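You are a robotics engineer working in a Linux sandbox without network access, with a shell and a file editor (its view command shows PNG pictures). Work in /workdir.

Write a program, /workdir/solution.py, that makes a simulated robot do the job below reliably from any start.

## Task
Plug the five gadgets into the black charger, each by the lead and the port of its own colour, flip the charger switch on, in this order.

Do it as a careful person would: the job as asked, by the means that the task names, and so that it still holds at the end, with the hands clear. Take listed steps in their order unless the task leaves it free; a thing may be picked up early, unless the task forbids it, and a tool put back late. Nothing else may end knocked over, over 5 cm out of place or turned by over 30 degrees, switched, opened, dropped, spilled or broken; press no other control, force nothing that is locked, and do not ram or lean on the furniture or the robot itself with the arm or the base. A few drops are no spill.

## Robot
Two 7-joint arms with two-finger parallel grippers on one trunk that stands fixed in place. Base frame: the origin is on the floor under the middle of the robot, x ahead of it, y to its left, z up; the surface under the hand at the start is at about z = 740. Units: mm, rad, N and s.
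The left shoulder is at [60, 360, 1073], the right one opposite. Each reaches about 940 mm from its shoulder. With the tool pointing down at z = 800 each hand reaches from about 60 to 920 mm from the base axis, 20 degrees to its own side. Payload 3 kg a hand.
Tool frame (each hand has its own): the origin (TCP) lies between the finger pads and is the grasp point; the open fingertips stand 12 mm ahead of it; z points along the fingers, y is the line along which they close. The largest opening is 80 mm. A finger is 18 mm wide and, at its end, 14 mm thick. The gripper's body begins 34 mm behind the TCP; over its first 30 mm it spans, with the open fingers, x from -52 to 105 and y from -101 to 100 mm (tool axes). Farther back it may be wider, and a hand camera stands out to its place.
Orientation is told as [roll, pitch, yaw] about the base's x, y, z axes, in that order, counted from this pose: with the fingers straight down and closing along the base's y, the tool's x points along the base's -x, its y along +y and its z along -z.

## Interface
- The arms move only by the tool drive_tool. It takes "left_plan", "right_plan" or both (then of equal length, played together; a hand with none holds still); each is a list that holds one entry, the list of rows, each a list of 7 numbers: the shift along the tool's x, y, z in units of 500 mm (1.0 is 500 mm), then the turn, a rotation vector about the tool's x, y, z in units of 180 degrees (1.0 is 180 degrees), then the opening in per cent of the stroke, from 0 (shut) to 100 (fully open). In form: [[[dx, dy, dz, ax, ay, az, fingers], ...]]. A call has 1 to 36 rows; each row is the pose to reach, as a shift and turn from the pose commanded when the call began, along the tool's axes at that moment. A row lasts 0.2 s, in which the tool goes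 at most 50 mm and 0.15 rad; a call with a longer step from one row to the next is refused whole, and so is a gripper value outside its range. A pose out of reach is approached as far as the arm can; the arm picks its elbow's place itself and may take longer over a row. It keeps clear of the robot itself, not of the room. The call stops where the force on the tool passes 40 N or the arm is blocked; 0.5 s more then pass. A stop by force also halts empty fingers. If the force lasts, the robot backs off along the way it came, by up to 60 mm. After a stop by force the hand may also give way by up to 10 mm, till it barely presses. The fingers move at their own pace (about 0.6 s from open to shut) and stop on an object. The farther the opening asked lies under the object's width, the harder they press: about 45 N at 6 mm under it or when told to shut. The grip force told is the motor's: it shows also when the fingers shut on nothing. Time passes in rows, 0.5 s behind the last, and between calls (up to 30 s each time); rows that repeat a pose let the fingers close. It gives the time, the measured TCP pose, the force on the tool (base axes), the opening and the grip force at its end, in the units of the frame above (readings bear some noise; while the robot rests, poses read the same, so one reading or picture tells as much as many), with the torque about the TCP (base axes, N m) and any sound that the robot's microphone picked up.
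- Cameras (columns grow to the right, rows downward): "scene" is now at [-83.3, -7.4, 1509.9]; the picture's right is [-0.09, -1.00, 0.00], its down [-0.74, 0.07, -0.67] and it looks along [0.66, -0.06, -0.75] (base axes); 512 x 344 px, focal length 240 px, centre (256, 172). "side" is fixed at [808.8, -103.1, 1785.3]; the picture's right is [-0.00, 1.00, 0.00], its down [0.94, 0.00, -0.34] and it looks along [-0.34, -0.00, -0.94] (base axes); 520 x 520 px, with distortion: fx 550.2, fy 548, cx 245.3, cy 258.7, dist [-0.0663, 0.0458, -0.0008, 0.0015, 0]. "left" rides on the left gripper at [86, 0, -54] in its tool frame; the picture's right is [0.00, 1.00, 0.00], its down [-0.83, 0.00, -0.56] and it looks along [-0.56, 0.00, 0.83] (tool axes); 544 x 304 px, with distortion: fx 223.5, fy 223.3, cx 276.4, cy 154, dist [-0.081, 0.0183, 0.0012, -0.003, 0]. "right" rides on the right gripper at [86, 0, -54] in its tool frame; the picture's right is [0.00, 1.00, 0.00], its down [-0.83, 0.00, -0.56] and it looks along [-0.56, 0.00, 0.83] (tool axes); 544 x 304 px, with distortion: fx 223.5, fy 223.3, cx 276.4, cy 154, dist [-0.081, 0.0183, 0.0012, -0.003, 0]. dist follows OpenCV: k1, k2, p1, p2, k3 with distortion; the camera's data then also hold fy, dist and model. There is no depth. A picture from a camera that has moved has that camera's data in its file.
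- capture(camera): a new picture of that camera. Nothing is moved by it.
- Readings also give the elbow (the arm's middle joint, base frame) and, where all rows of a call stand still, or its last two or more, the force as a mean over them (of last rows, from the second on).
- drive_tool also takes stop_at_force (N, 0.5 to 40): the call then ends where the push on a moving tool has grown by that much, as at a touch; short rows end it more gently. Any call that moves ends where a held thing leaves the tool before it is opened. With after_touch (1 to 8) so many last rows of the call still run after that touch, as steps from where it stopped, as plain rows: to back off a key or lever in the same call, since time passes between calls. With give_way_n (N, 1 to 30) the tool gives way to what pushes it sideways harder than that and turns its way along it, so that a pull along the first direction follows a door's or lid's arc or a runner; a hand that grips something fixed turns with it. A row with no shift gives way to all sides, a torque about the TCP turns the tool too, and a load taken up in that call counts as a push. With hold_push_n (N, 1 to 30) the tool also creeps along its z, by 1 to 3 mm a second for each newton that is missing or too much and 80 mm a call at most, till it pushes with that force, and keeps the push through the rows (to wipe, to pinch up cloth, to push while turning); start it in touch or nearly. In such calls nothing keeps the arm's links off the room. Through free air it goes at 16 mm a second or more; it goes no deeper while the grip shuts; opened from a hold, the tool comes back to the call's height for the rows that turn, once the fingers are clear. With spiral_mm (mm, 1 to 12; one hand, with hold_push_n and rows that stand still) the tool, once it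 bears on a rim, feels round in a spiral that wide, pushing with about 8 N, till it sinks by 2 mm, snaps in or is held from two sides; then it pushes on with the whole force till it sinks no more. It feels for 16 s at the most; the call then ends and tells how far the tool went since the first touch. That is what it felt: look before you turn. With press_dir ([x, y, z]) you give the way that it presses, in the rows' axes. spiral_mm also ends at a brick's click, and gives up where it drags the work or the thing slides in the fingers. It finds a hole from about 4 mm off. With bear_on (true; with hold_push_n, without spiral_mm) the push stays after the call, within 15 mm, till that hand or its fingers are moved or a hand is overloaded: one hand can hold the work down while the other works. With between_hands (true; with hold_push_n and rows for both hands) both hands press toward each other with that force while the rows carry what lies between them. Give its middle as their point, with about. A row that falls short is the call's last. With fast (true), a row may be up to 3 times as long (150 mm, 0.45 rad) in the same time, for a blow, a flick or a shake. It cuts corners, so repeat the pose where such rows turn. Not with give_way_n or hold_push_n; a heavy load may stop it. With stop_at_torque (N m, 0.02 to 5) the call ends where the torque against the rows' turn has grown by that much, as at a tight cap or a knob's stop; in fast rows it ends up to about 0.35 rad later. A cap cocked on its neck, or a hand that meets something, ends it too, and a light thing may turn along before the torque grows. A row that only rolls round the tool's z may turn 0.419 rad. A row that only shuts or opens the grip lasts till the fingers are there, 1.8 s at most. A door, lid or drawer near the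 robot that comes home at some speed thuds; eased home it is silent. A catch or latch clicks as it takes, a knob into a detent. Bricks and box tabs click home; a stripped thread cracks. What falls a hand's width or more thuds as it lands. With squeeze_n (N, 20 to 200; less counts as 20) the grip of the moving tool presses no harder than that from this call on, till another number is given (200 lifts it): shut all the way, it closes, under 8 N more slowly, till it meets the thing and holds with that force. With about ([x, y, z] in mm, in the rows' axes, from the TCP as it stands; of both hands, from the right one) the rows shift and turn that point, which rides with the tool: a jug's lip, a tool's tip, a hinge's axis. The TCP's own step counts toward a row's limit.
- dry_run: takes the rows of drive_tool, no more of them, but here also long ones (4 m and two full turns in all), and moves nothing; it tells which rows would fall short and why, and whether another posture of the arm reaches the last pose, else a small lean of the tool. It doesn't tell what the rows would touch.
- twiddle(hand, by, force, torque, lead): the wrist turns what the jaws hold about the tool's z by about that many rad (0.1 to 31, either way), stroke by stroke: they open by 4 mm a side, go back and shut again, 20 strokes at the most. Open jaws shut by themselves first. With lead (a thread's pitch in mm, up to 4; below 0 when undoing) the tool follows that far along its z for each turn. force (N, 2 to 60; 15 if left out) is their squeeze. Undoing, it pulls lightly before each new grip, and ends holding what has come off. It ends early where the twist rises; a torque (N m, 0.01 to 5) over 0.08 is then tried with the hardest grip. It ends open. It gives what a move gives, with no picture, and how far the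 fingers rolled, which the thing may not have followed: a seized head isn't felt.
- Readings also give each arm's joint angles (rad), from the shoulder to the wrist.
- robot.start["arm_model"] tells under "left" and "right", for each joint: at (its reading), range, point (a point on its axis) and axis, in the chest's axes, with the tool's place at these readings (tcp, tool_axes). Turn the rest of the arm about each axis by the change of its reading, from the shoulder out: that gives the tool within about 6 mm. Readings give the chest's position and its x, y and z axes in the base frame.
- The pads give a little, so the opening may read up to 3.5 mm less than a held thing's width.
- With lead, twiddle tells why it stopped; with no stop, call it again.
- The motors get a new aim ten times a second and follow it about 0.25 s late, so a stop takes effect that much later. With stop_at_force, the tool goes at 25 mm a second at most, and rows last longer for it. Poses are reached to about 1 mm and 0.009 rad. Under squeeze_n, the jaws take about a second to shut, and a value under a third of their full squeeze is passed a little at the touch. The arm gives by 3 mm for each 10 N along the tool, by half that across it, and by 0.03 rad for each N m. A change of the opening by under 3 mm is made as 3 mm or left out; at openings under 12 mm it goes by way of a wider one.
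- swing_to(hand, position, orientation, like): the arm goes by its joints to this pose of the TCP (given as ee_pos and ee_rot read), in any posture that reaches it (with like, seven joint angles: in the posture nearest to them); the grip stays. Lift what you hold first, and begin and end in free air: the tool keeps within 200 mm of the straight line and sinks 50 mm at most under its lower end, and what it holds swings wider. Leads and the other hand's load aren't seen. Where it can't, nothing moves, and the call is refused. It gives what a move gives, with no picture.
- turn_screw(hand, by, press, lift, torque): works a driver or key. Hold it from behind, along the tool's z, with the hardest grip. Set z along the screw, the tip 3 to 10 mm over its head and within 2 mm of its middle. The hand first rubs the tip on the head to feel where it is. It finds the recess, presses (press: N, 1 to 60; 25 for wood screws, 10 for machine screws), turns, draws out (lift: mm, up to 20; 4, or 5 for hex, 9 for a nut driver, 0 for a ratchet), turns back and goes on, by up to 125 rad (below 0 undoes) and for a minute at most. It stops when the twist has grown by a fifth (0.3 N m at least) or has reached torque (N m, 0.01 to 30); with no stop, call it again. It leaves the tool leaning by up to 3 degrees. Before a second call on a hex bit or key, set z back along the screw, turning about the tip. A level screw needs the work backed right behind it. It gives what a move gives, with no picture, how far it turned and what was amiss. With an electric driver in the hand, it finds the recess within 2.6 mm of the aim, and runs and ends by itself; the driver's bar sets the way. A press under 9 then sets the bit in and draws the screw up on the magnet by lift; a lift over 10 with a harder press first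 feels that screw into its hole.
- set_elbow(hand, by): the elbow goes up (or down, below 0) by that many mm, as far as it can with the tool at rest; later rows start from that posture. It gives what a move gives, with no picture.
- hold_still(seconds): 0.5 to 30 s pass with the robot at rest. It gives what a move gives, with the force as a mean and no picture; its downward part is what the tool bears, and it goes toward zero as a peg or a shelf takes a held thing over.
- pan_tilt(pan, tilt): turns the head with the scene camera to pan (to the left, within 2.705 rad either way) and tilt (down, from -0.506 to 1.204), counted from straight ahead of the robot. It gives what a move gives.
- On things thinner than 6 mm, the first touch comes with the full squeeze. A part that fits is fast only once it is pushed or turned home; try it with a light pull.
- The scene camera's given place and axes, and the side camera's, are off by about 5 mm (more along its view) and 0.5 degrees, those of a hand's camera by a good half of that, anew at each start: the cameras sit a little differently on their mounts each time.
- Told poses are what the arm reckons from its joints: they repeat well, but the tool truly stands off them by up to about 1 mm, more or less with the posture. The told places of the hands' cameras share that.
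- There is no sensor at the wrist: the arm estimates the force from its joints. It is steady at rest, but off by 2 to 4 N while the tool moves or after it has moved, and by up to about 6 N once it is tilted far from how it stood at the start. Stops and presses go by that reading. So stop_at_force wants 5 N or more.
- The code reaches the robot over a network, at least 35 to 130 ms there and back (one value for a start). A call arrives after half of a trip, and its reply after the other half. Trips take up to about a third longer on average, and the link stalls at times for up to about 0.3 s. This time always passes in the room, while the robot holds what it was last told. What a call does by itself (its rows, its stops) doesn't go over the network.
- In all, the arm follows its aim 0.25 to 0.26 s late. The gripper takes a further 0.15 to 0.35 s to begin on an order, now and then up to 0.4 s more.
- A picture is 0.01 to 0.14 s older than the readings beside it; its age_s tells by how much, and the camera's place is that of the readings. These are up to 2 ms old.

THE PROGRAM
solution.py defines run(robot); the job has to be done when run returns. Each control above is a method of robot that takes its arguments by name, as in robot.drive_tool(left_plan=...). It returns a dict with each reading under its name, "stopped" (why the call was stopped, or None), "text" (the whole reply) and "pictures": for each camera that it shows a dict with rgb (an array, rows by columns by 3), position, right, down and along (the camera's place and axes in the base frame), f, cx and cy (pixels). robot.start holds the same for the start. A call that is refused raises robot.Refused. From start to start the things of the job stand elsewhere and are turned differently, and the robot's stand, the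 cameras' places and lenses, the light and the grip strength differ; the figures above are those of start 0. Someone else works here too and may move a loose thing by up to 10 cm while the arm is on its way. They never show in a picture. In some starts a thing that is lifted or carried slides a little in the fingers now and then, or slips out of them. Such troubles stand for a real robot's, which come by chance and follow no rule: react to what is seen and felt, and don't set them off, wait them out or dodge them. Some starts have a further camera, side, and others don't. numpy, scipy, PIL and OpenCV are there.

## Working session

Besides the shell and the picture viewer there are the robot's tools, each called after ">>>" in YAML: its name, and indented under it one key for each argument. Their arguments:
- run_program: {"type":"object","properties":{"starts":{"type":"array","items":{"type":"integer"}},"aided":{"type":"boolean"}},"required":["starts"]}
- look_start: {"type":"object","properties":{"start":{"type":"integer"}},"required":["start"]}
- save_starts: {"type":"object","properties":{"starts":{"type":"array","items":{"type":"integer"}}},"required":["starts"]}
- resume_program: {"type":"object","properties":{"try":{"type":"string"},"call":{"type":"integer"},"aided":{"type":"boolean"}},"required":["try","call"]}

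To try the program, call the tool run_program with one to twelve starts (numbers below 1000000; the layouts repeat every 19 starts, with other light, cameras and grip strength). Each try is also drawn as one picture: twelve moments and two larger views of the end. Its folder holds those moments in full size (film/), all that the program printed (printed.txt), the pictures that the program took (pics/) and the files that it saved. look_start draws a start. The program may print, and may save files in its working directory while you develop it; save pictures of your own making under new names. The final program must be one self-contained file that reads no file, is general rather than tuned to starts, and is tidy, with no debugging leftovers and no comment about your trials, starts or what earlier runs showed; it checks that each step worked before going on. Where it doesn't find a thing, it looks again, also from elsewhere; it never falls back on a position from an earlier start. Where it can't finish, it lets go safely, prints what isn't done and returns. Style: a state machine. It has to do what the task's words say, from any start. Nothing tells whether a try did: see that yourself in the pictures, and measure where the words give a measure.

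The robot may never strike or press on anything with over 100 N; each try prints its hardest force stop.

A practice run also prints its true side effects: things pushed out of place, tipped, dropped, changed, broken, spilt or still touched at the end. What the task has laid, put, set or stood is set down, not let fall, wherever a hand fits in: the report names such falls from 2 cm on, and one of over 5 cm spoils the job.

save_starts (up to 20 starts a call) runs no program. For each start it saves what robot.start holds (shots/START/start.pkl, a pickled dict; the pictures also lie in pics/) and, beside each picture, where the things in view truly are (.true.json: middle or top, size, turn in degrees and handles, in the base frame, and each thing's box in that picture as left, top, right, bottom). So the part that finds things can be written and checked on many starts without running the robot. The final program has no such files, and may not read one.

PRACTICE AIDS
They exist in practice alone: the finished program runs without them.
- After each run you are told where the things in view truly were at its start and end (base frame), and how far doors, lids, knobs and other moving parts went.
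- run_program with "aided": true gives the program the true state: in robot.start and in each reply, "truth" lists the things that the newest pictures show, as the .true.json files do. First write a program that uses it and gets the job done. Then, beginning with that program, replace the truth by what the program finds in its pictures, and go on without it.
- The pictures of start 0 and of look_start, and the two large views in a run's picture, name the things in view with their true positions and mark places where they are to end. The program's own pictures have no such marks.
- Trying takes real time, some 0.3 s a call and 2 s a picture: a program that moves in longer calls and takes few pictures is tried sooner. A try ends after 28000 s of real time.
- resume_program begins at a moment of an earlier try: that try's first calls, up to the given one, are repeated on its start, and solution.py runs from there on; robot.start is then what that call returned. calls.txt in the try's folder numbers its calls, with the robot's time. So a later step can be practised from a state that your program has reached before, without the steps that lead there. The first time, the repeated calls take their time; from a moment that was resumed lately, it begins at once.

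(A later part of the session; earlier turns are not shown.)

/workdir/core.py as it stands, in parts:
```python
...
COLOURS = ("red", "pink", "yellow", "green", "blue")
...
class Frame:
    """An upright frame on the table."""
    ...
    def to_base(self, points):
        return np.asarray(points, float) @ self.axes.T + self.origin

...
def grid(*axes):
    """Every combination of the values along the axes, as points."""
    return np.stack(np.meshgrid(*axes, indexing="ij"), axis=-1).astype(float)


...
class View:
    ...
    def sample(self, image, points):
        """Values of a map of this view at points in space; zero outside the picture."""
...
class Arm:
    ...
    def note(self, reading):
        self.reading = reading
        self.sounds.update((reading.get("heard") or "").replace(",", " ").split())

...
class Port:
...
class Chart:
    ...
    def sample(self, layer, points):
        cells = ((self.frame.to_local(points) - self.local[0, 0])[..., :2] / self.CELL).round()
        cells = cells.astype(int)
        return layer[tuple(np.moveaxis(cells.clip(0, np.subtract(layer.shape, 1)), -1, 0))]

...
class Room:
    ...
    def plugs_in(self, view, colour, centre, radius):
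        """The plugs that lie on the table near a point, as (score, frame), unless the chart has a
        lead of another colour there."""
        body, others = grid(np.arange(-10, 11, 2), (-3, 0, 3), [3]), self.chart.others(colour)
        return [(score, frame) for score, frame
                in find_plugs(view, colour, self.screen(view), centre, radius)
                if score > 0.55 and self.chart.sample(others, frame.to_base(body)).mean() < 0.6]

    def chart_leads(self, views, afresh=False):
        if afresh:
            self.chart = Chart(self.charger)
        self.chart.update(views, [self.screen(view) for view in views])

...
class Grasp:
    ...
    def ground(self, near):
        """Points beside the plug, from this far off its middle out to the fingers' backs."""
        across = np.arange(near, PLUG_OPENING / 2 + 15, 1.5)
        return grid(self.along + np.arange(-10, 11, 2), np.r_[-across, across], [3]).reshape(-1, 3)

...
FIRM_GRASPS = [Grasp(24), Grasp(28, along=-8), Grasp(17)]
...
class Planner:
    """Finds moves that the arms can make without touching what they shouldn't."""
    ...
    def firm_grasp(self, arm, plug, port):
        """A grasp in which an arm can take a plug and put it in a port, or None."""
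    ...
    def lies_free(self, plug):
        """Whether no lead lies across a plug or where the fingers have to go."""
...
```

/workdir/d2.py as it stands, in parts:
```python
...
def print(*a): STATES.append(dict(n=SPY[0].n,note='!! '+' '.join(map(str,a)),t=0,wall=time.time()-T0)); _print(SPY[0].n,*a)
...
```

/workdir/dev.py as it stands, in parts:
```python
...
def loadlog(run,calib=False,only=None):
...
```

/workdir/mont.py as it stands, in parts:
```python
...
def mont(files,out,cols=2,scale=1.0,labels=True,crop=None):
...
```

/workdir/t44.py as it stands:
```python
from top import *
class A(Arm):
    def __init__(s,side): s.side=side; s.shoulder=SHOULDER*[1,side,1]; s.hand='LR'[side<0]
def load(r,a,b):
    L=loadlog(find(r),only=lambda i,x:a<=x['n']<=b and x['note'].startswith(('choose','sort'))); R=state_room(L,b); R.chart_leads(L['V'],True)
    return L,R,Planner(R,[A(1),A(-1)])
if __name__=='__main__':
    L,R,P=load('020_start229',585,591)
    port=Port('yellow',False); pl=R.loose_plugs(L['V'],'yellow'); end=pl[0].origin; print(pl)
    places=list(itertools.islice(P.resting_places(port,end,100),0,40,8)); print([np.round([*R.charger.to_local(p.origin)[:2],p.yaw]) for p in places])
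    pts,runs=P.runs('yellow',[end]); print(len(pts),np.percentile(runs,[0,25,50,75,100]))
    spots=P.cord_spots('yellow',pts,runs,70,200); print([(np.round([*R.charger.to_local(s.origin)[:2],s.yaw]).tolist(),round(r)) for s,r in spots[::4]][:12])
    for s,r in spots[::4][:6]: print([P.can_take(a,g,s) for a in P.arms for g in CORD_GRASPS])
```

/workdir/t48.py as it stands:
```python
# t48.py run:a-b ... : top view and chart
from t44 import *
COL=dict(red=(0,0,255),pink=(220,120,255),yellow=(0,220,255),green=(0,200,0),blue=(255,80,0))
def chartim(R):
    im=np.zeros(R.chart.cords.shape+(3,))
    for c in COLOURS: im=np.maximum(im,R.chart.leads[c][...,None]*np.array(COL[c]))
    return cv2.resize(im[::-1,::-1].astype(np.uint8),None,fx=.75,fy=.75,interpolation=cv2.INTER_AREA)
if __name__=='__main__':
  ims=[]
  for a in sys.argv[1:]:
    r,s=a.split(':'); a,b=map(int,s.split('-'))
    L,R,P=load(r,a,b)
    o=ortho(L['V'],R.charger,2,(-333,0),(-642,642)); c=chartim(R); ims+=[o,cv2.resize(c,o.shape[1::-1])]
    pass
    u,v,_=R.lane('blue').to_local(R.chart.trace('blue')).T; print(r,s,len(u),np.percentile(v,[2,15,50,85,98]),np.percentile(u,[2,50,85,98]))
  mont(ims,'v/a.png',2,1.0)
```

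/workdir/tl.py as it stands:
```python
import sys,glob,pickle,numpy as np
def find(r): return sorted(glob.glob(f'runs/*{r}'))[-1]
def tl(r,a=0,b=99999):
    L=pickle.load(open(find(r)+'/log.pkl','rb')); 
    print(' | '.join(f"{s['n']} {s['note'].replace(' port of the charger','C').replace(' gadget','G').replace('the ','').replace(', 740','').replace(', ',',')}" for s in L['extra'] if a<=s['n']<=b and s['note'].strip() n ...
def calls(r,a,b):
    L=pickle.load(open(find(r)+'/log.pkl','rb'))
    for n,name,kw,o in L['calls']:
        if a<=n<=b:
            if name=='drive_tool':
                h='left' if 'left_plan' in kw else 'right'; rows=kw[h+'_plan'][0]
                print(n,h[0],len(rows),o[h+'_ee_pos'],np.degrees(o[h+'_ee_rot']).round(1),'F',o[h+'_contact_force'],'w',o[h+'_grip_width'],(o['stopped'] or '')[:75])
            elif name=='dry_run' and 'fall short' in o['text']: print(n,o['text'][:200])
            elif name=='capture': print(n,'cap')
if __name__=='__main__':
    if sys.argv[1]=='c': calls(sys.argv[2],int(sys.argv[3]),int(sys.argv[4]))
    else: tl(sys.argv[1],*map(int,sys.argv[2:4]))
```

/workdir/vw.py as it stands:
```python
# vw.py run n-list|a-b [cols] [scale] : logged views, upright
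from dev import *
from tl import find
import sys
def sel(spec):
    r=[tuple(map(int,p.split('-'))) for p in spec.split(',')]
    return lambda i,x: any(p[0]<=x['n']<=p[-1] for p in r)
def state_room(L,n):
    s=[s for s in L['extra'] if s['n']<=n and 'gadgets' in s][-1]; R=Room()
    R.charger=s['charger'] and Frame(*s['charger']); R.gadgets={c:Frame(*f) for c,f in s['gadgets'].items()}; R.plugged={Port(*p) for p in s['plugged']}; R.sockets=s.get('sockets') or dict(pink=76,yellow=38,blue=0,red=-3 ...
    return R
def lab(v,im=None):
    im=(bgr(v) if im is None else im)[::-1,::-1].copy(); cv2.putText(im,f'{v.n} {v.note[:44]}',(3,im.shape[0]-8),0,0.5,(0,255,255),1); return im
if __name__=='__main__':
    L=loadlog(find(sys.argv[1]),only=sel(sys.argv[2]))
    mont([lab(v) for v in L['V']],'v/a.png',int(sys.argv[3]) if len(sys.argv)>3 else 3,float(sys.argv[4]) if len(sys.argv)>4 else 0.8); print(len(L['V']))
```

View /workdir/v/a.png

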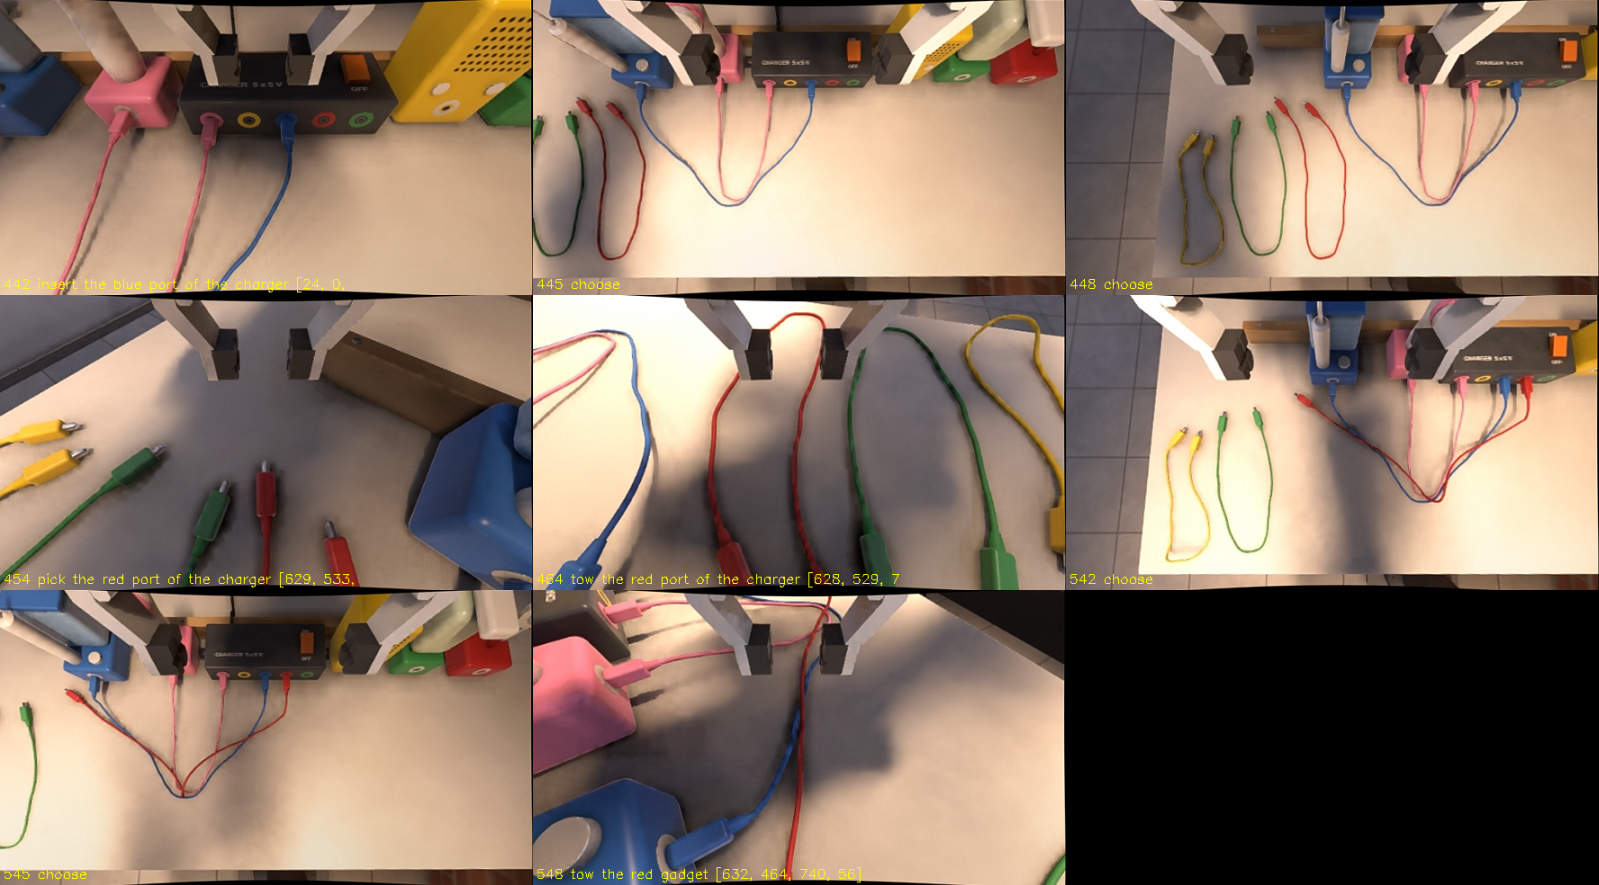

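```bash
cd /workdir && cat > t62.py <<'E'
import sys,glob,pickle,re
for d in sorted(sum([glob.glob(f'runs/{r}_*') for r in sys.argv[1:]],[])):
    try: L=pickle.load(open(d+'/log.pkl','rb'))
    except Exception as e: print(d,'no log'); continue
    S=L['extra']; order=[]
    for s in S:
        w=s['note'].split()
        if w and w[0]=='insert' and w[2] not in order: order.append(w[2])
    tr=[]
    for s in S:
        n=s['note']
        if n.startswith('!!'):
            c=re.search('red|pink|blue|green|yellow',n); c=c.group(0)[0] if c else ''
            k=next((b for a,b in (('alone','alone'),('hard to','hard'),("won't lie",'lie'),('stopped','STOP'),("isn't where",'where'),('No ','none'),('no room','room'),('no place','place'),('slide','slide'),("doesn't go",'go'),('no plug','noplug')) if a in n),n[3:25])
            tr.append(f"{s['n']}{c}.{k}")
    print(d[5:],''.join(c[0] for c in order),S[-1]['n'],'lay',sum(s['note'].startswith('lay') for s in S),'tow',sum(s['note'].startswith('tow') for s in S),' '.join(tr))
E
python t62.py 021 022
```

```text
021_start1007 pbgry 859 lay 4 tow 2 547g.alone 586g.alone 859.All is plugged in and 
021_start1008 bpgyr 1005 lay 8 tow 2 1005.All is plugged in and 
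021_start1011 pbygr 1360 lay 11 tow 5 434b.go 486b.lie 550b.where 1019r.go 1045r.where 1122r.lie 1176r.where 1197r.room 1231r.room 1265r.room 1360.All is plugged in and 
021_start1012 pbgyr 1003 lay 6 tow 0 226.STOP 1003.All is plugged in and 
021_start1013 pbyrg 749 lay 4 tow 0 749.All is plugged in and 
021_start1015 bpgyr 1014 lay 13 tow 2 515g.alone 774y.lie 785.STOP 1014.All is plugged in and 
021_start1017 pbyr 1467 lay 11 tow 30 714y.room 771y.lie 993g.none 1009g.none 1025g.none 1041g.none 1058g.none 1074g.none 1091g.none 1108g.none 1125g.none 1142g.none 1159g.none 1176g.none 1193g.none 1210g.none 1227g.none 1244g.none 1261g.none 1278g.none 1295g.none 1312g.none 1329g.none 1346g.none 1363g.none 1380g.none 1397g.none 1414g.none 1431g.none 1448g.none 1465g.none 1467g.noplug
021_start1019 pyrgb 1968 lay 23 tow 18 257b.where 313b.alone 329b.room 372b.alone 414b.where 427b.room 507b.lie 588p.room 658y.room 694.STOP 791y.lie 907y.go 935y.lie 1015y.lie 1124y.go 1136y.where 1381b.room 1448b.hard 1579y.where 1601y.alone 1637y.alone 1671y.alone 1728y.alone 1739.STOP 1812y.lie 1850y.alone 1968.All is plugged in and 
021_start1021 bpryg 1234 lay 20 tow 3 414b.where 432b.where 502b.lie 580b.lie 657b.lie 1234.All is plugged in and 
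021_start1022 bpygr 922 lay 2 tow 1 667.STOP 813r.room 922.All is plugged in and 
021_start1023 bpgry 1591 lay 11 tow 7 104y.slide 164y.slide 636b.lie 792p.room 967g.lie 1054.it found no way there; 1140r.where 1157r.where 1171r.none 1193r.where 1202r.where 1211r.where 1228r.where 1342r.where 1352r.where 1361r.where 1376r.none 1396r.where 1408r.where 1426r.where 1436r.where 1451r.none 1478r.none 1489.STOP 1539r.where 1550r.where 1560r.where 1570r.where 1580r.where 1589r.where 1591r.noplug
021_start1024 bpygr 1439 lay 20 tow 9 522b.lie 597b.lie 692b.alone 744b.alone 953y.lie 1212r.where 1278r.lie 1307r.where 1326r.alone 1362r.alone 1439.All is plugged in and 
022_start1028 pbygr 785 lay 2 tow 1 492y.alone 785.All is plugged in and 
022_start1029 pbgyr 805 lay 4 tow 0 805.All is plugged in and 
022_start1033 pbryg 830 lay 6 tow 0 830.All is plugged in and 
022_start1035 pbryg 890 lay 7 tow 0 890.All is plugged in and 
022_start1036 pbgyr 800 lay 5 tow 1 258p.room 800.All is plugged in and 
022_start1037 pbrgy 1880 lay 26 tow 16 232.STOP 452r.alone 486r.alone 811y.lie 846y.alone 857.STOP 950y.lie 961.STOP 1054y.lie 1127y.lie 1141.STOP 1197y.alone 1226y.alone 1306y.lie 1354y.alone 1408y.lie 1419.STOP 1509y.lie 1523.STOP 1618y.lie 1630.STOP 1688y.alone 1713y.noplug 1778y.alone 1789.STOP 1880.All is plugged in and 
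022_start1038 pbr 1557 lay 1 tow 4 460r.alone 522r.hard 545r.hard 559.STOP 601.STOP 650.STOP 691.STOP 733.STOP 772.STOP 817.STOP 862.STOP 902.STOP 941r.room 964.STOP 999b.where 1033b.where 1067b.where 1101b.where 1135b.where 1169b.where 1203b.where 1237b.where 1271b.where 1305b.where 1341b.where 1377b.where 1418.STOP 1453b.where 1487b.where 1521b.where 1555b.where 1557y.noplug
022_start1039 pbygr 847 lay 3 tow 2 68p.slide 145p.slide 608g.alone 753r.alone 847.All is plugged in and 
022_start1040 pbyrg 822 lay 4 tow 0 822.All is plugged in and 
022_start1042 pbgyr 903 lay 3 tow 0 108y.slide 168y.slide 903.All is plugged in and 
022_start1043 pbygr 773 lay 3 tow 1 421y.alone 773.All is plugged in and 
022_start1044 pbygr 1011 lay 10 tow 2 341b.where 635y.room 659y.room 1011.All is plugged in and 
```

```bash
cd /workdir && python top.py 022_start1037 0-2000 4
```

```text
34
```

View /workdir/v/a.png

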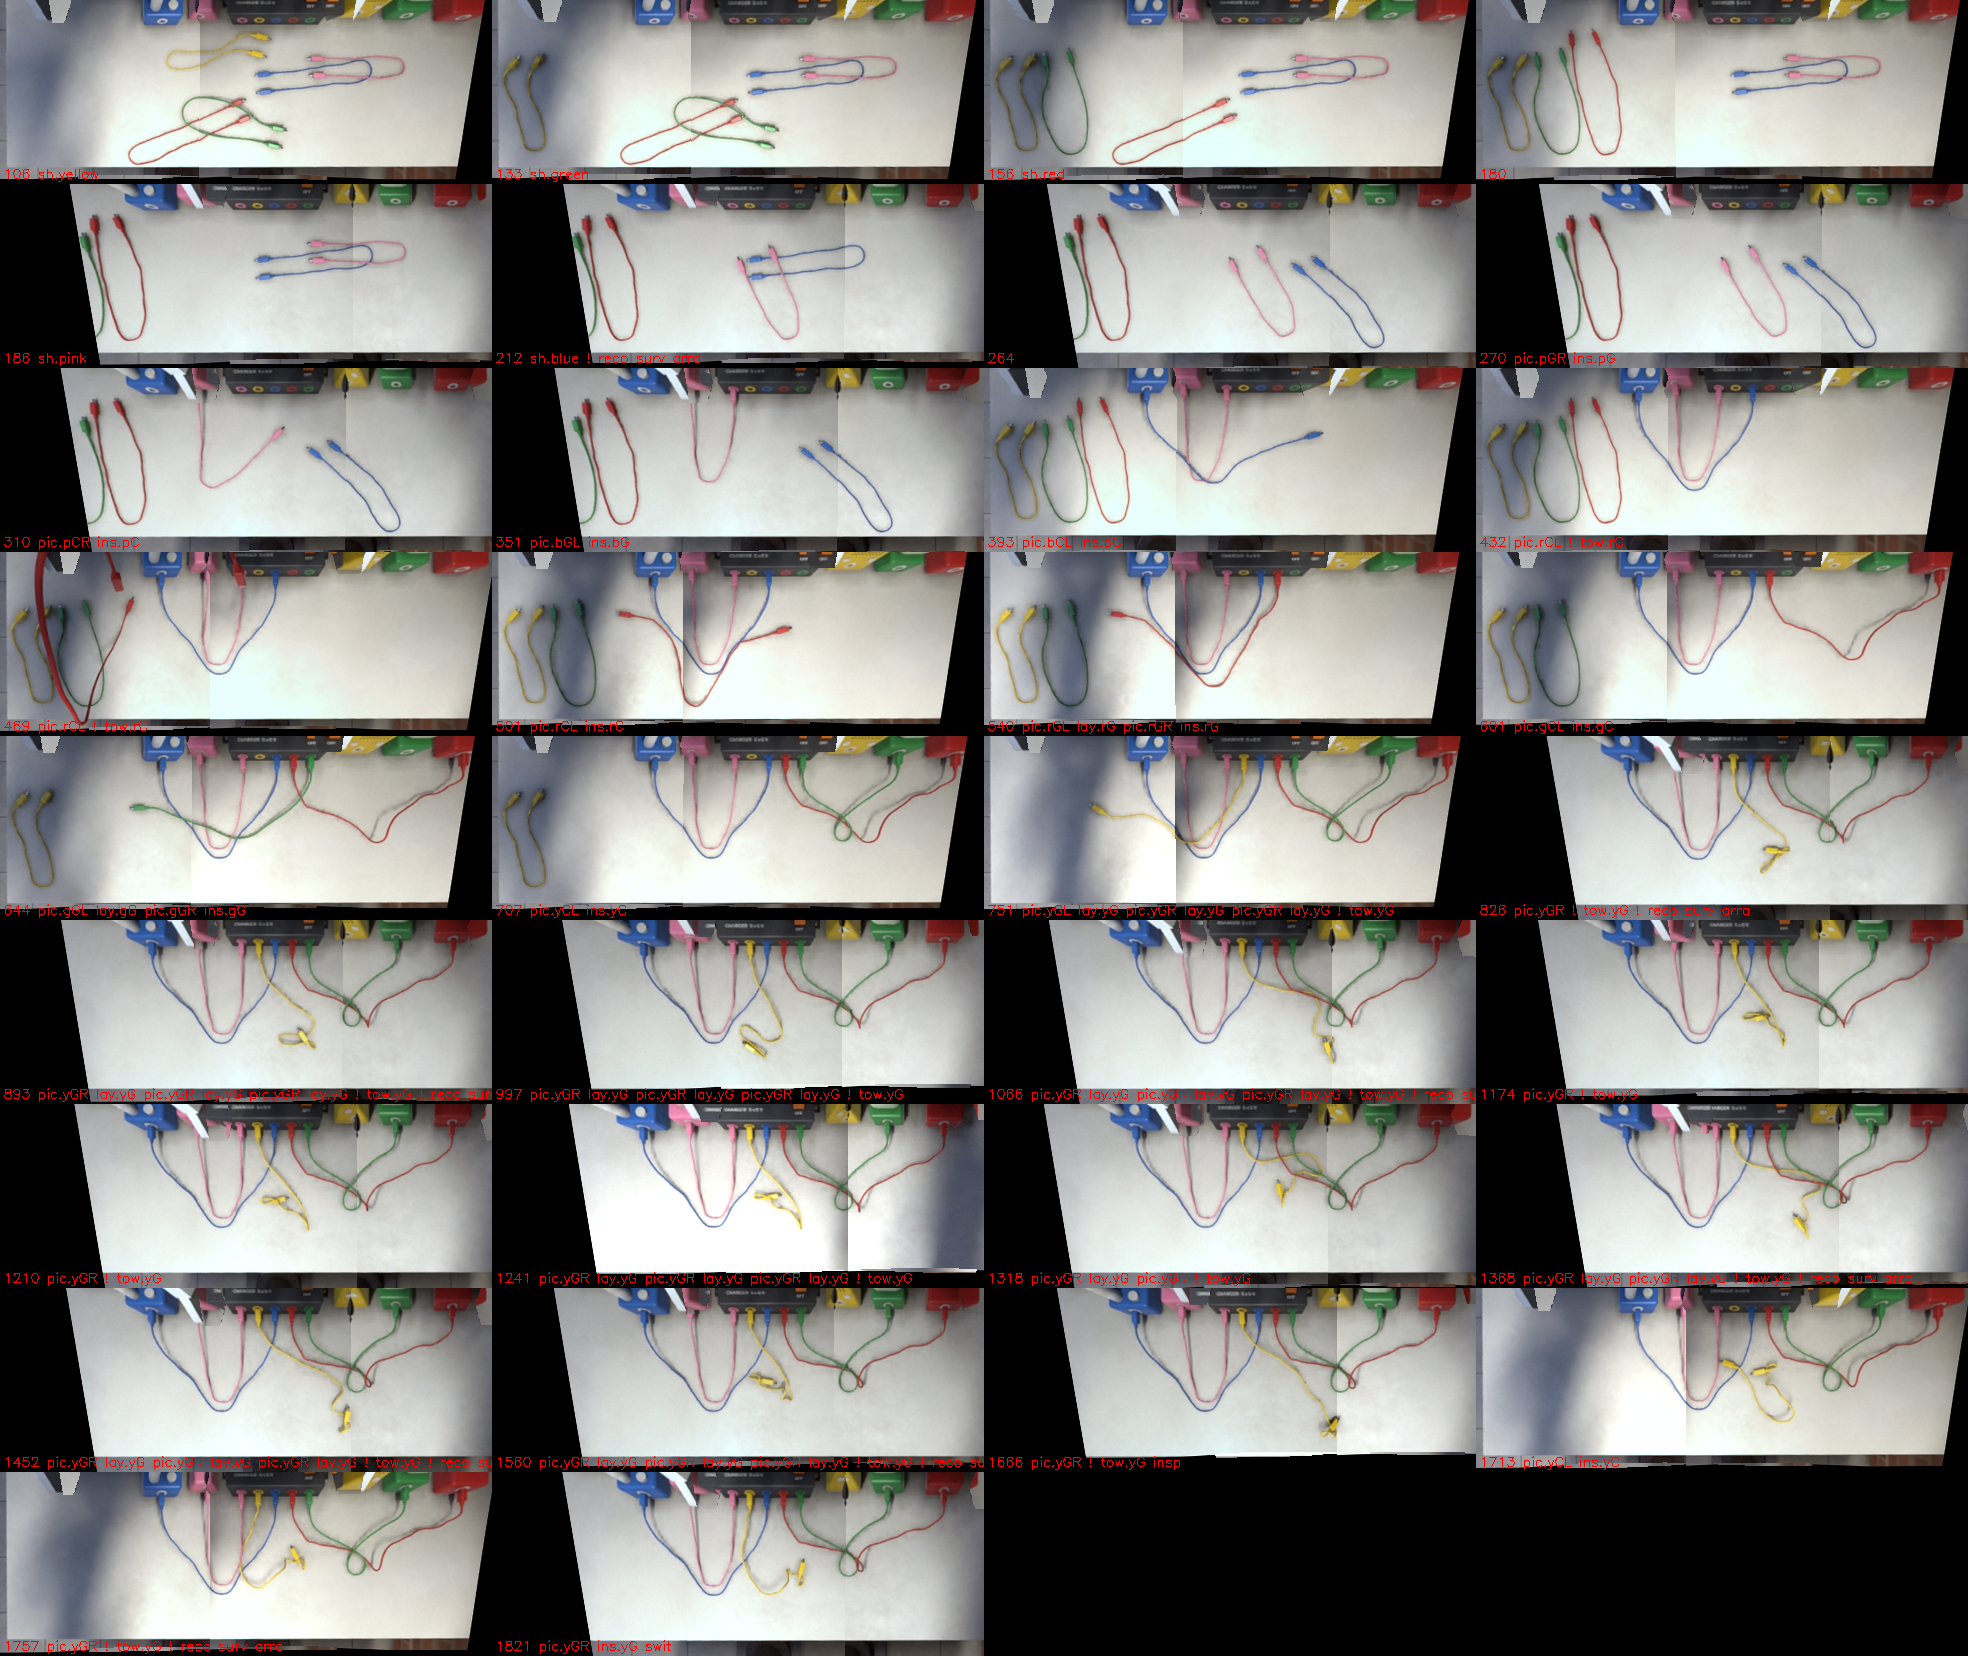

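```bash
cd /workdir && python tl.py 022_start1037 700 960; python vw.py 022_start1037 752-860 4 0.75
```

```text
716 pick yellowC [627,498,-34] left | 727 insert yellowC [24,0,0,-5,1] | 757 pick yellowG [598,338,59] left | 768 lay yellowG [599,337,58] [15,0,0,-3,1] | 774 pick yellowG [558,-80,-30] right | 788 lay yellowG [556,-81,26] [15,0,0,4,4] | 794 pick yellowG [543,-155,-30] right | 805 lay yellowG [544,-137,7] [15,0,0,4,1] | 811 !! The yellow plug won't lie free. | 811 tow yellowG [603,-80,30] | 833 pick yellowG [500,-96,85] right | 846 !! The fingers didn't get yellow plug alone. | 846 tow yellowG [501,-100,84] | 857 !! The right hand was stopped on its way. | 857 recover  | 860 survey  | 899 pick yellowG [497,-112,39] right | 910 lay yellowG [499,-115,35] [15,0,0,4,4] | 916 pick yellowG [468,-245,-55] right | 927 lay yellowG [477,-216,-6] [15,0,0,4,1] | 933 pick yellowG [543,-65,55] right | 944 lay yellowG [542,-79,24] [15,0,0,4,4] | 950 !! The yellow plug won't lie free. | 950 tow yellowG [483,-20,55] wall 3992
10
```

View /workdir/v/a.png

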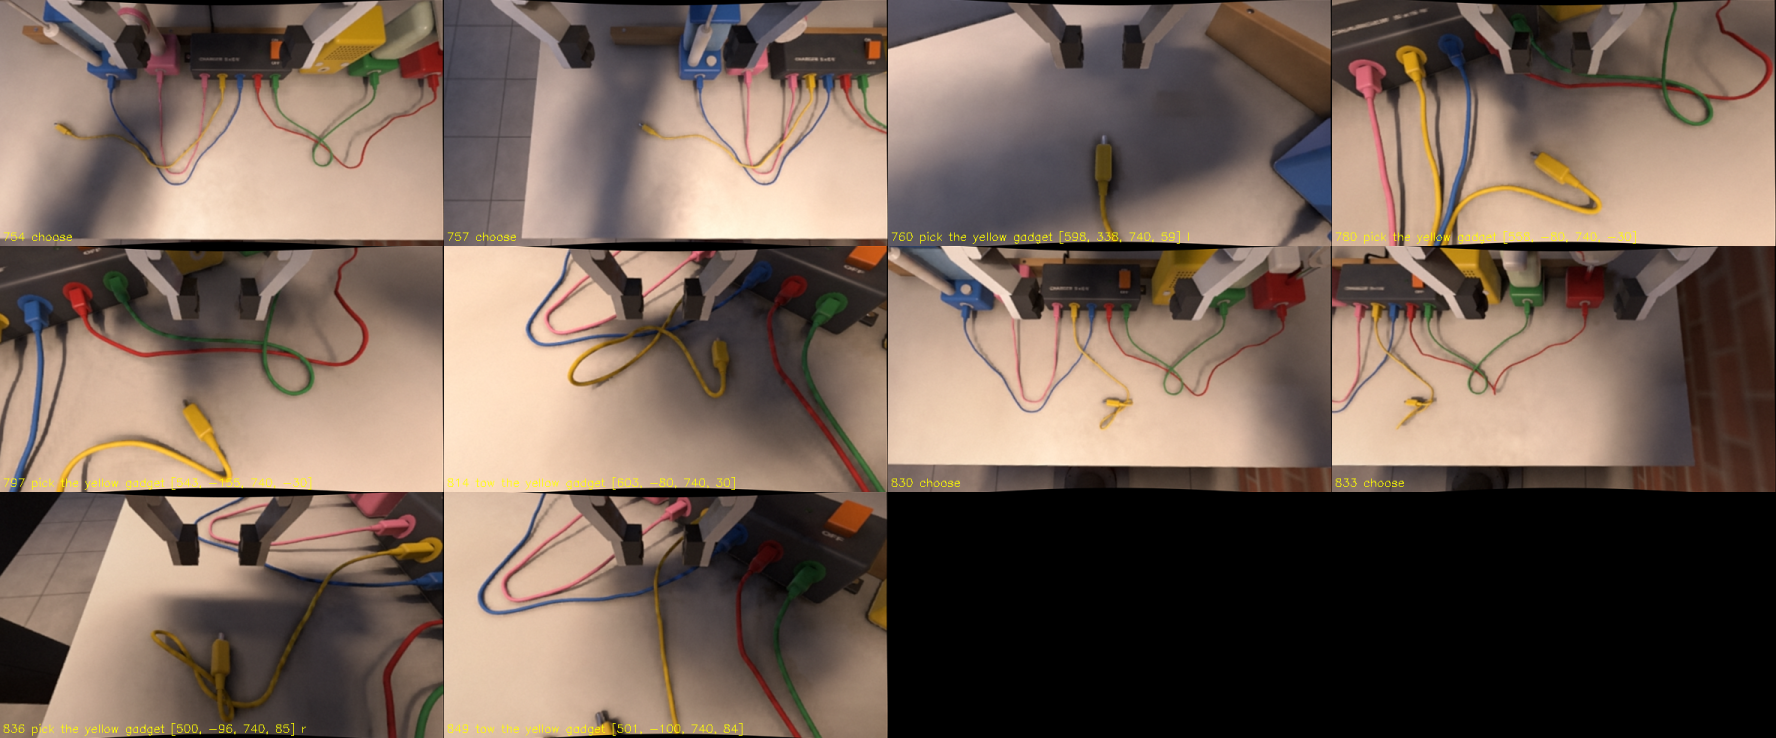

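```bash
cd /workdir && cat t54.py; cat src/d_view.py
```

```text
# close views at picks that follow a lay and end in another lay / setback
from vw import *
from top import short,ortho
import glob
ims=[]
for r in sorted(glob.glob(f'runs/{sys.argv[1]}_*')):
    if r[-4:] in sys.argv[3:]: continue
    S=pickle.load(open(r+'/log.pkl','rb'))['extra']
    want=[(b['n'],c['n'],c['note']) for a,b,c in zip(S,S[1:],S[2:]) if a['note'].startswith('lay') and b['note'].startswith('pick') and not c['note'].startswith('insert') and any(k in b['note'] for k in sys.argv[2].split(','))]
    L=loadlog(r,only=lambda i,x:x['note'].startswith('pick') and any(a<x['n']<=b for a,b,_ in want))
    for v in L['V']:
        import re
        x,y,_,yaw=map(int,re.findall(r'-?\d+',v.note)); nx=[c for a,b,c in want if a<v.n<=b][0]
        pts=np.array([x,y,744])+grid(np.arange(70,-130,-1),np.arange(100,-100,-1),[0])[:,:,0]
        im=v.sample(v.rgb,pts); im=(im*150/np.median(im[im>0])).clip(0,255).astype(np.uint8)[...,::-1].copy()
        cv2.arrowedLine(im,(100,70),(int(100-20*np.sin(np.radians(yaw))),int(70-20*np.cos(np.radians(yaw)))),(255,255,255),1)
        cv2.putText(im,f'{r[-4:]} {v.n} {short(v.note)} {nx[:3]}',(2,195),0,0.42,(0,0,255),1); ims.append(im)
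mont(ims,'v/a.png',9,1.0); print(len(ims))

# --------------------------------------------------------------------------- pictures

# Hue window and the saturations at which a pixel counts as none and as all of the colour.
PAINT = {
    "red": (-9, 8, 0.20, 0.55),
    "pink": (-62, -8, 0.09, 0.32),
    "yellow": (39, 85, 0.22, 0.60),
    "green": (98, 168, 0.14, 0.42),
    "blue": (208, 233, 0.26, 0.46),
    "orange": (17, 30, 0.50, 0.68),
}
# Hue window of the tint that a cord gives to the table, and its strength from close by.
TINTS = {"pink": (-55, -11, 0.32), "red": (-11, 22, 0.77), "yellow": (32, 70, 0.88),
         "green": (72, 170, 0.44), "blue": (185, 245, 0.68)}


def true_hue(hue, excess):
    """A hue from -90 to 270. Red in bluish shade takes on the hue of pink; it is told from pink by
    an excess of saturation."""
    hue = (hue + 90) % 360 - 90
    return np.where(hue < 0, np.minimum(hue + 150 * excess.clip(0), 0), hue)


def told_place(picture):
    axes = np.column_stack([picture["right"], picture["down"], picture["along"]])
    return np.array(picture["position"], float), Rotation.from_matrix(axes).as_matrix()


class Camera:
    """Lens, colour cast and mounting of a hand camera, from a picture taken at rest."""
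    MARGIN = np.array([24, 12])

    def __init__(self, picture, tool):
        origin, axes = told_place(picture)
        self.tool = (tool.position - origin) @ axes, axes.T @ tool.rotation
        lens = np.array([[picture["f"], 0, picture["cx"]],
                         [0, picture.get("fy", picture["f"]), picture["cy"]], [0, 0, 1]], float)
        ideal = lens.copy()
        ideal[:2, 2] += self.MARGIN
        size = np.array(picture["rgb"].shape[1::-1])
        self.focal, self.centre = np.diag(ideal)[:2], ideal[:2, 2]
        self.maps = cv2.initUndistortRectifyMap(
            lens, np.array(picture.get("dist", np.zeros(5)), float), None, ideal,
            tuple(map(int, size + 2 * self.MARGIN)), cv2.CV_32FC1)
        self.inside = np.all([(m > 1) & (m < n - 2) for m, n in zip(self.maps, size)], axis=0)
        self.mount = np.zeros(6)
        pixels = picture["rgb"].reshape(-1, 3).astype(np.float32)
        top = pixels.max(axis=1)
        grey = pixels[(pixels.min(axis=1) > 0.7 * top) & (top > 60) & (top < 245)]
        self.cast = (np.median(grey / grey.mean(axis=1, keepdims=True), axis=0)
                     if len(grey) > 500 else np.ones(3, np.float32))


class View:
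    """An undistorted, white-balanced picture, and where it was taken from."""

    def __init__(self, camera, picture, opening):
        self.camera, self.opening = camera, opening
        self.rgb = cv2.remap(picture["rgb"].astype(np.float32), *camera.maps,
                             cv2.INTER_CUBIC).clip(0, 255) / camera.cast
        self.told = origin, axes = told_place(picture)
        self.tool = origin + axes @ camera.tool[0], axes @ camera.tool[1]
        self.remount(camera.mount)

    def remount(self, mount):
        origin, axes = self.told
        self.origin = origin + axes @ mount[:3]
        self.axes = axes @ Rotation.from_rotvec(mount[3:], degrees=True).as_matrix()

    def from_tool(self, points):
        return np.asarray(points, float) @ self.tool[1].T + self.tool[0]

    def depth(self, points):
        return (np.asarray(points) - self.origin) @ self.axes[:, 2]

    def project(self, points):
        local = (np.asarray(points) - self.origin) @ self.axes
        return (local[..., :2] / np.maximum(local[..., 2:], 3.0) * self.camera.focal
                + self.camera.centre)

    def hit(self, pixels, point, normal=UP):
        """Where the rays through the pixels meet a plane."""
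        flat = (np.asarray(pixels, float) - self.camera.centre) / self.camera.focal
        rays = flat @ self.axes[:, :2].T + self.axes[:, 2]
        return self.origin + rays * (((point - self.origin) @ normal) / (rays @ normal))[..., None]

    def sample(self, image, points):
        """Values of a map of this view at points in space; zero outside the picture."""
        points = np.asarray(points)
        pixels = self.project(points).astype(np.float32)
        pixels[self.depth(points) < 5] = -9
        values = cv2.remap(image.astype(np.float32, copy=False),
                           pixels.reshape(-1, pixels.shape[-2], 2), None, cv2.INTER_LINEAR)
        return values.reshape(points.shape[:-1] + image.shape[2:])

    def outline(self, corners):
        return cv2.convexHull(self.project(corners).astype(np.float32))[:, 0]

    def cover(self, solids, grow=0):
        """Mask of the pixels that convex solids cover."""
        mask = np.zeros(self.rgb.shape[:2], np.uint8)
        for corners in solids:
            if self.depth(corners).max() > 5:
                cv2.fillConvexPoly(mask, self.outline(corners).clip(-9e3, 9e3).round()
                                   .astype(np.int32), 1)
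        return cv2.dilate(mask, np.ones((2 * grow + 1,) * 2, np.uint8)) > 0

    @cached_property
    def clear(self):
        """Mask of the pixels that show the room rather than the hand's own fingers."""
        fingers = [self.from_tool(corners) for corners in finger_solids(self.opening)]
        return self.camera.inside & ~self.cover(fingers, grow=1)

    @cached_property
    def paint(self):
        """For each colour, how much of each pixel it fills."""
        hue, saturation, value = cv2.split(
            cv2.cvtColor(cv2.GaussianBlur(self.rgb, (0, 0), 0.6), cv2.COLOR_RGB2HSV))
        hue, lit = true_hue(hue, saturation - 0.46), ramp(value, 18, 32)
        return {name: (ramp(hue, low - 2, low + 2) * ramp(hue, high + 2, high - 2)
                       * ramp(saturation, none, full) * lit).astype(np.float32)
                for name, (low, high, none, full) in PAINT.items()}

    @cached_property
    def any_paint(self):
        return np.max([self.paint[colour] for colour in COLOURS], axis=0)

    def cords(self, points, shown):
        """For each colour, which points of a grid on the table its lead covers. Cords are too
        thin to show their full colour, so they are told by how they tint their surroundings."""
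        light = np.log(self.sample(cv2.GaussianBlur(self.rgb, (0, 0), 0.6), points) + 8)
        mask = np.repeat(shown[..., None], 3, axis=2).astype(np.float32)
        tint = (light - light.mean(axis=2, keepdims=True)) * mask
        tint += (1 - mask) * cv2.blur(tint, (41, 41)) / (cv2.blur(mask, (41, 41)) + 1e-4)
        tint -= cv2.medianBlur((128 + 250 * tint).clip(0, 255).astype(np.uint8), 35) / 250 - 0.51
        tint = (tint * mask) @ np.array([[0.816, 0], [-0.408, 0.707], [-0.408, -0.707]])
        strength = np.linalg.norm(tint, axis=2)
        across, along = np.moveaxis(cv2.GaussianBlur(tint * strength[..., None], (0, 0), 1), 2, 0)
        hue = true_hue(np.degrees(np.arctan2(along, across)), strength - 0.42)
        sharpness, layers = 145 / self.depth(points).clip(145), {}
        for colour, (low, high, full) in TINTS.items():
            own = (strength * (hue > low) * (hue <= high)).astype(np.float32)
            peak, least = cv2.dilate(own, np.ones((7, 7))), np.maximum(0.07, full * sharpness / 3)
            layers[colour] = ramp(own / (peak + 1e-3), 0.45, 0.7) * ramp(own / least, 0.72, 1.28)
        return layers

    def foreign(self, colour):
        """Mask of the pixels on or next to a lead or gadget of another colour."""
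        others = np.max([self.paint[c] for c in COLOURS if c != colour], axis=0)
        solid = cv2.morphologyEx((others > 0.6).astype(np.uint8), cv2.MORPH_OPEN, np.ones((2, 2)))
        return (cv2.dilate(solid, np.ones((3, 3))) > 0) & (self.paint[colour] < 0.7)


def strongest_rise(profiles, steps):
    """Place and steepness of the strongest rise in each row of profiles."""
    slope = np.gradient(cv2.GaussianBlur(profiles, (9, 1), 1.2), axis=1)
    rows, peak = np.arange(len(slope)), slope[:, 1:-1].argmax(axis=1) + 1
    before, top, after = (slope[rows, peak + k] for k in (-1, 0, 1))
    shift = np.clip(0.5 * (after - before) / np.maximum(2 * top - before - after, 1e-6), -1, 1)
    return steps[peak] + shift * (steps[1] - steps[0]), top


def profiles(image, pixels, normals, steps):
    """Values of a picture along lines through the pixels."""
    at = (pixels[:, None] + normals[:, None] * steps[:, None]).astype(np.float32)
    return cv2.remap(image.astype(np.float32, copy=False), at, None, cv2.INTER_LINEAR)


def pad_edges(view):
    """Points on the edges of the dark finger pads, and the edges' normals in the picture."""
    half, (front, rear, depth, wide) = view.opening / 2, PAD
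    points, along, outward = [], [], []
    for side, share in itertools.product((-1, 1), np.linspace(0.25, 0.8, 6)):
        y = side * (half + share * depth)
        points += [(wide, y, front), (-wide, y, rear),
                   (wide, side * (half + depth), rear + share * (front - rear))]
        along += [(0, 1, 0), (0, 1, 0), (0, 0, 1)]
        outward += [(0, 0, 1), (0, 0, -1), (0, side, 0)]
    pixels, along, outward = (view.project(view.from_tool(np.add(points, step)))
                              for step in (0, along, outward))
    normals = (along - pixels)[:, ::-1] * [1, -1]
    normals /= np.linalg.norm(normals, axis=1, keepdims=True)
    normals *= np.sign(np.sum(normals * (outward - pixels), axis=1))[:, None]
    return view.from_tool(points), normals


def calibrate(views):
    """Find how a hand camera truly sits from where it sees its own pads. True if it fits."""
    shifts = np.array(list(itertools.product(range(-10, 11), range(-10, 11), range(-14, 15, 2))))
    contrast, edges = 0, []
    for view in views:
        view.remount(np.zeros(6))
        points, normals = pad_edges(view)
        grey = np.sqrt(view.rgb.mean(axis=2))
        pixels = view.project(points - (shifts @ view.axes.T)[:, None]).astype(np.float32)
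        outside, inside = (cv2.remap(grey, (pixels + step * normals).astype(np.float32), None,
                                     cv2.INTER_LINEAR) for step in (2, -2))
        contrast = contrast + (outside - inside).clip(-3, 3).sum(axis=1)
        edges.append((view, points, normals, grey))
    found, steps = [], np.arange(-5, 5.1, 0.5)
    for view, points, normals, grey in edges:
        pixels = view.project(points - view.axes @ shifts[np.argmax(contrast)])
        offset, steepness = strongest_rise(profiles(grey, pixels, normals, steps), steps)
        found.append((view, points, pixels + normals * offset[:, None], normals, steepness > 0.15))

    def misfit(guess):
        errors = []
        for view, points, pixels, normals, good in found:
            view.remount(guess[:6])
            errors.append((np.sum((pixels - view.project(points)) * normals, axis=1)
                           - guess[6])[good])
        return np.concatenate(errors)

    spread = np.array([3, 3, 4, 0.06, 0.06, 0.15, 0.5])
    fit = least_squares(lambda guess: np.r_[misfit(guess), 0.5 * guess / spread], np.zeros(7),
                        loss="soft_l1", f_scale=0.5)
    good = np.sum(np.abs(misfit(fit.x)) < 0.8) > 0.7 * len(points) * len(views)
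    if good:
        views[0].camera.mount = fit.x[:6]
    for view in views:
        view.remount(view.camera.mount)
    return good


def fit_ring(view, centre, yaw, signal, search=8.0):
    """Centre of the port ring near a point of an upright face, or None if none shows there.

    The signal is a map of the view in which the ring is brighter than the face.
    """
    normal, side = heading(yaw), heading(yaw + 90)
    sight = centre - view.origin
    if sight @ normal < 0.3 * np.linalg.norm(sight) or view.depth(centre) < 20:
        return None
    inner, outer = RING
    reach = np.arange(-search - 16, search + 16.1, 0.5)
    plane = centre + reach[None, :, None] * side + reach[:, None, None] * UP
    radius = np.hypot(*np.meshgrid(*[np.arange(-16, 16.1, 0.5)] * 2))
    pattern = ramp(radius, inner - 1, inner + 1) * ramp(radius, outer + 1, outer - 1)
    match = cv2.matchTemplate(view.sample(signal, plane), pattern.astype(np.float32),
                              cv2.TM_CCOEFF_NORMED)
    _, likeness, _, (column, row) = cv2.minMaxLoc(match)
    if likeness < 0.45:
        return None
    centre = plane[row + 32, column + 32]
    angles = np.linspace(0, 2 * np.pi, 40, endpoint=False)
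    spokes = np.column_stack([np.cos(angles), np.sin(angles)])
    steps = np.arange(-2.5, 2.6, 0.25)
    for _ in range(2):
        rows, offsets, strengths = [], [], []
        for edge, sense in ((inner, 1), (outer, -1)):
            line = centre + (spokes @ [side, UP])[:, None] * (edge + steps)[:, None]
            offset, strength = strongest_rise(sense * view.sample(signal, line), steps)
            rows.append(np.column_stack([spokes, np.tile([sense > 0, sense < 0], (40, 1))]))
            offsets.append(offset)
            strengths.append(strength / max(np.percentile(strength, 70), 1e-6)
                             * (view.sample(view.clear, line).min(axis=1) > 0.5))
        rows, offsets = np.vstack(rows), np.concatenate(offsets)
        strong = np.concatenate(strengths) > 0.4
        weight = strong * 1.0
        for _ in range(5):
            shift = np.linalg.lstsq(rows * weight[:, None], offsets * weight, rcond=None)[0]
            error = rows @ shift - offsets
            weight = strong / np.hypot(1, error / 0.3) ** 2
        centre = centre + shift[:2] @ [side, UP]
    on_circle = np.mean(strong & (np.abs(error) < 0.7))
    return centre if on_circle > 0.5 and abs(shift[3]) < 1.5 else None
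```

```bash
cd /workdir && cat > t63.py <<'E'
# picks followed by a lay: replay chart and say why not firm
from t48 import *
import re
def replay(r,n):
    L0=pickle.load(open(find(r)+'/log.pkl','rb')); S=L0['extra']
    c=max(s['n'] for s in S if s['n']<n and s['note'].startswith(('choose','sort')) and any(s['n']<x[0]<=n and x[1]=='capture' for x in L0['calls']))
    L=loadlog(find(r),only=lambda i,x:c<x['n']<=n and x['note'].startswith(('choose','sort','pick','tow','shelve')))
    R=state_room(L,n); ov=[v for v in L['V'] if v.note.startswith(('choose','sort'))][-2:]
    R.chart_leads(ov,True)
    for v in L['V']:
        if v.n>ov[-1].n: R.chart_leads([v])
    return L,R,Planner(R,[A(1),A(-1)])
def patch(R,v,pl,s=0.5,w=60):
    pts=pl.to_base(grid(np.arange(w,-w,-s),np.arange(w,-w,-s),[3])[:,:,0])
    im=v.sample(v.rgb,pts); im=(im*150/np.median(im[im>0])).clip(0,255).astype(np.uint8)[...,::-1].copy()
    ch=np.zeros(pts.shape)
    for c in COLOURS: ch=np.maximum(ch,R.chart.sample(R.chart.leads[c],pts)[...,None]*np.array(COL[c]))
    ch=ch.astype(np.uint8)
    for i in (im,ch):
        for p in FIRM_GRASPS[0].ground(10.5)[::3]: cv2.circle(i,(int((w-p[1])/s),int((w-p[0])/s)),0,(255,255,255))
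    return np.vstack([im,ch])
if __name__=='__main__':
    ims=[]
    for a in sys.argv[1:]:
        r,ns=a.split(':')
        for n in map(int,ns.split(',')):
            L,R,P=replay(r,n); v=L['V'][-1]; w=v.note.split(); port=Port(w[2],'charger' in v.note)
            x,y,_,yaw=map(int,re.findall(r'-?\d+',v.note)); f=R.plugs_in(v,port.colour,np.array([x,y,740]),60)
            if not f: print(r,n,'none'); continue
            pl=min((q for _,q in f),key=Frame(x,y,740,yaw).distance)
            print(r,n,np.round(astuple(pl)),'free',P.lies_free(pl),'firm',[bool(P.firm_grasp(a,pl,port)) for a in P.arms],w[-1])
            im=patch(R,v,pl); cv2.putText(im,f'{r[-4:]} {n}',(2,12),0,0.45,(0,0,255),1); ims.append(im)
    mont(ims,'v/a.png',8,1.0)
E
timeout 500 python t63.py 022_start1037:780,797,836 022_start1038:454; python tl.py c 022_start1037 780 788 | cut -c1-150
```

```text
022_start1037 780 [556. -81. 740.  26.] free False firm [False, True] right
022_start1037 797 [ 544. -137.  740.    7.] free False firm [False, True] right
022_start1037 836 [ 501. -100.  740.   84.] free False firm [False, True] right
022_start1038 454 [628. 529. 740.  37.] free True firm [False, False] left
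780 cap
783 r 13 [556.9, -80.1, 808.8] [  0.2 -15.2  25.9] F [-0.7, 0.0, 1.7] w 24.1 
784 r 3 [557.4, -80.2, 768.7] [  0.2 -15.2  25.8] F [-0.8, -0.1, 1.2] w 24.1 
785 r 14 [557.3, -80.0, 756.8] [  0.6 -15.3  25.9] F [0.8, 0.5, 3.2] w 24.1 stopped in row 13 (right hand): the force on the tool changed by as much a
786 r 1 [557.3, -79.9, 757.1] [  0.  -15.   25.5] F [-0.4, -0.6, 3.6] w 24.1 
787 r 6 [556.9, -79.5, 757.0] [  0.1 -15.   25.5] F [-0.6, 0.7, 3.0] w 11.1 
788 r 3 [556.9, -80.3, 801.0] [ -0.1 -14.8  25.5] F [1.0, -0.1, 1.5] w 11.1 
```

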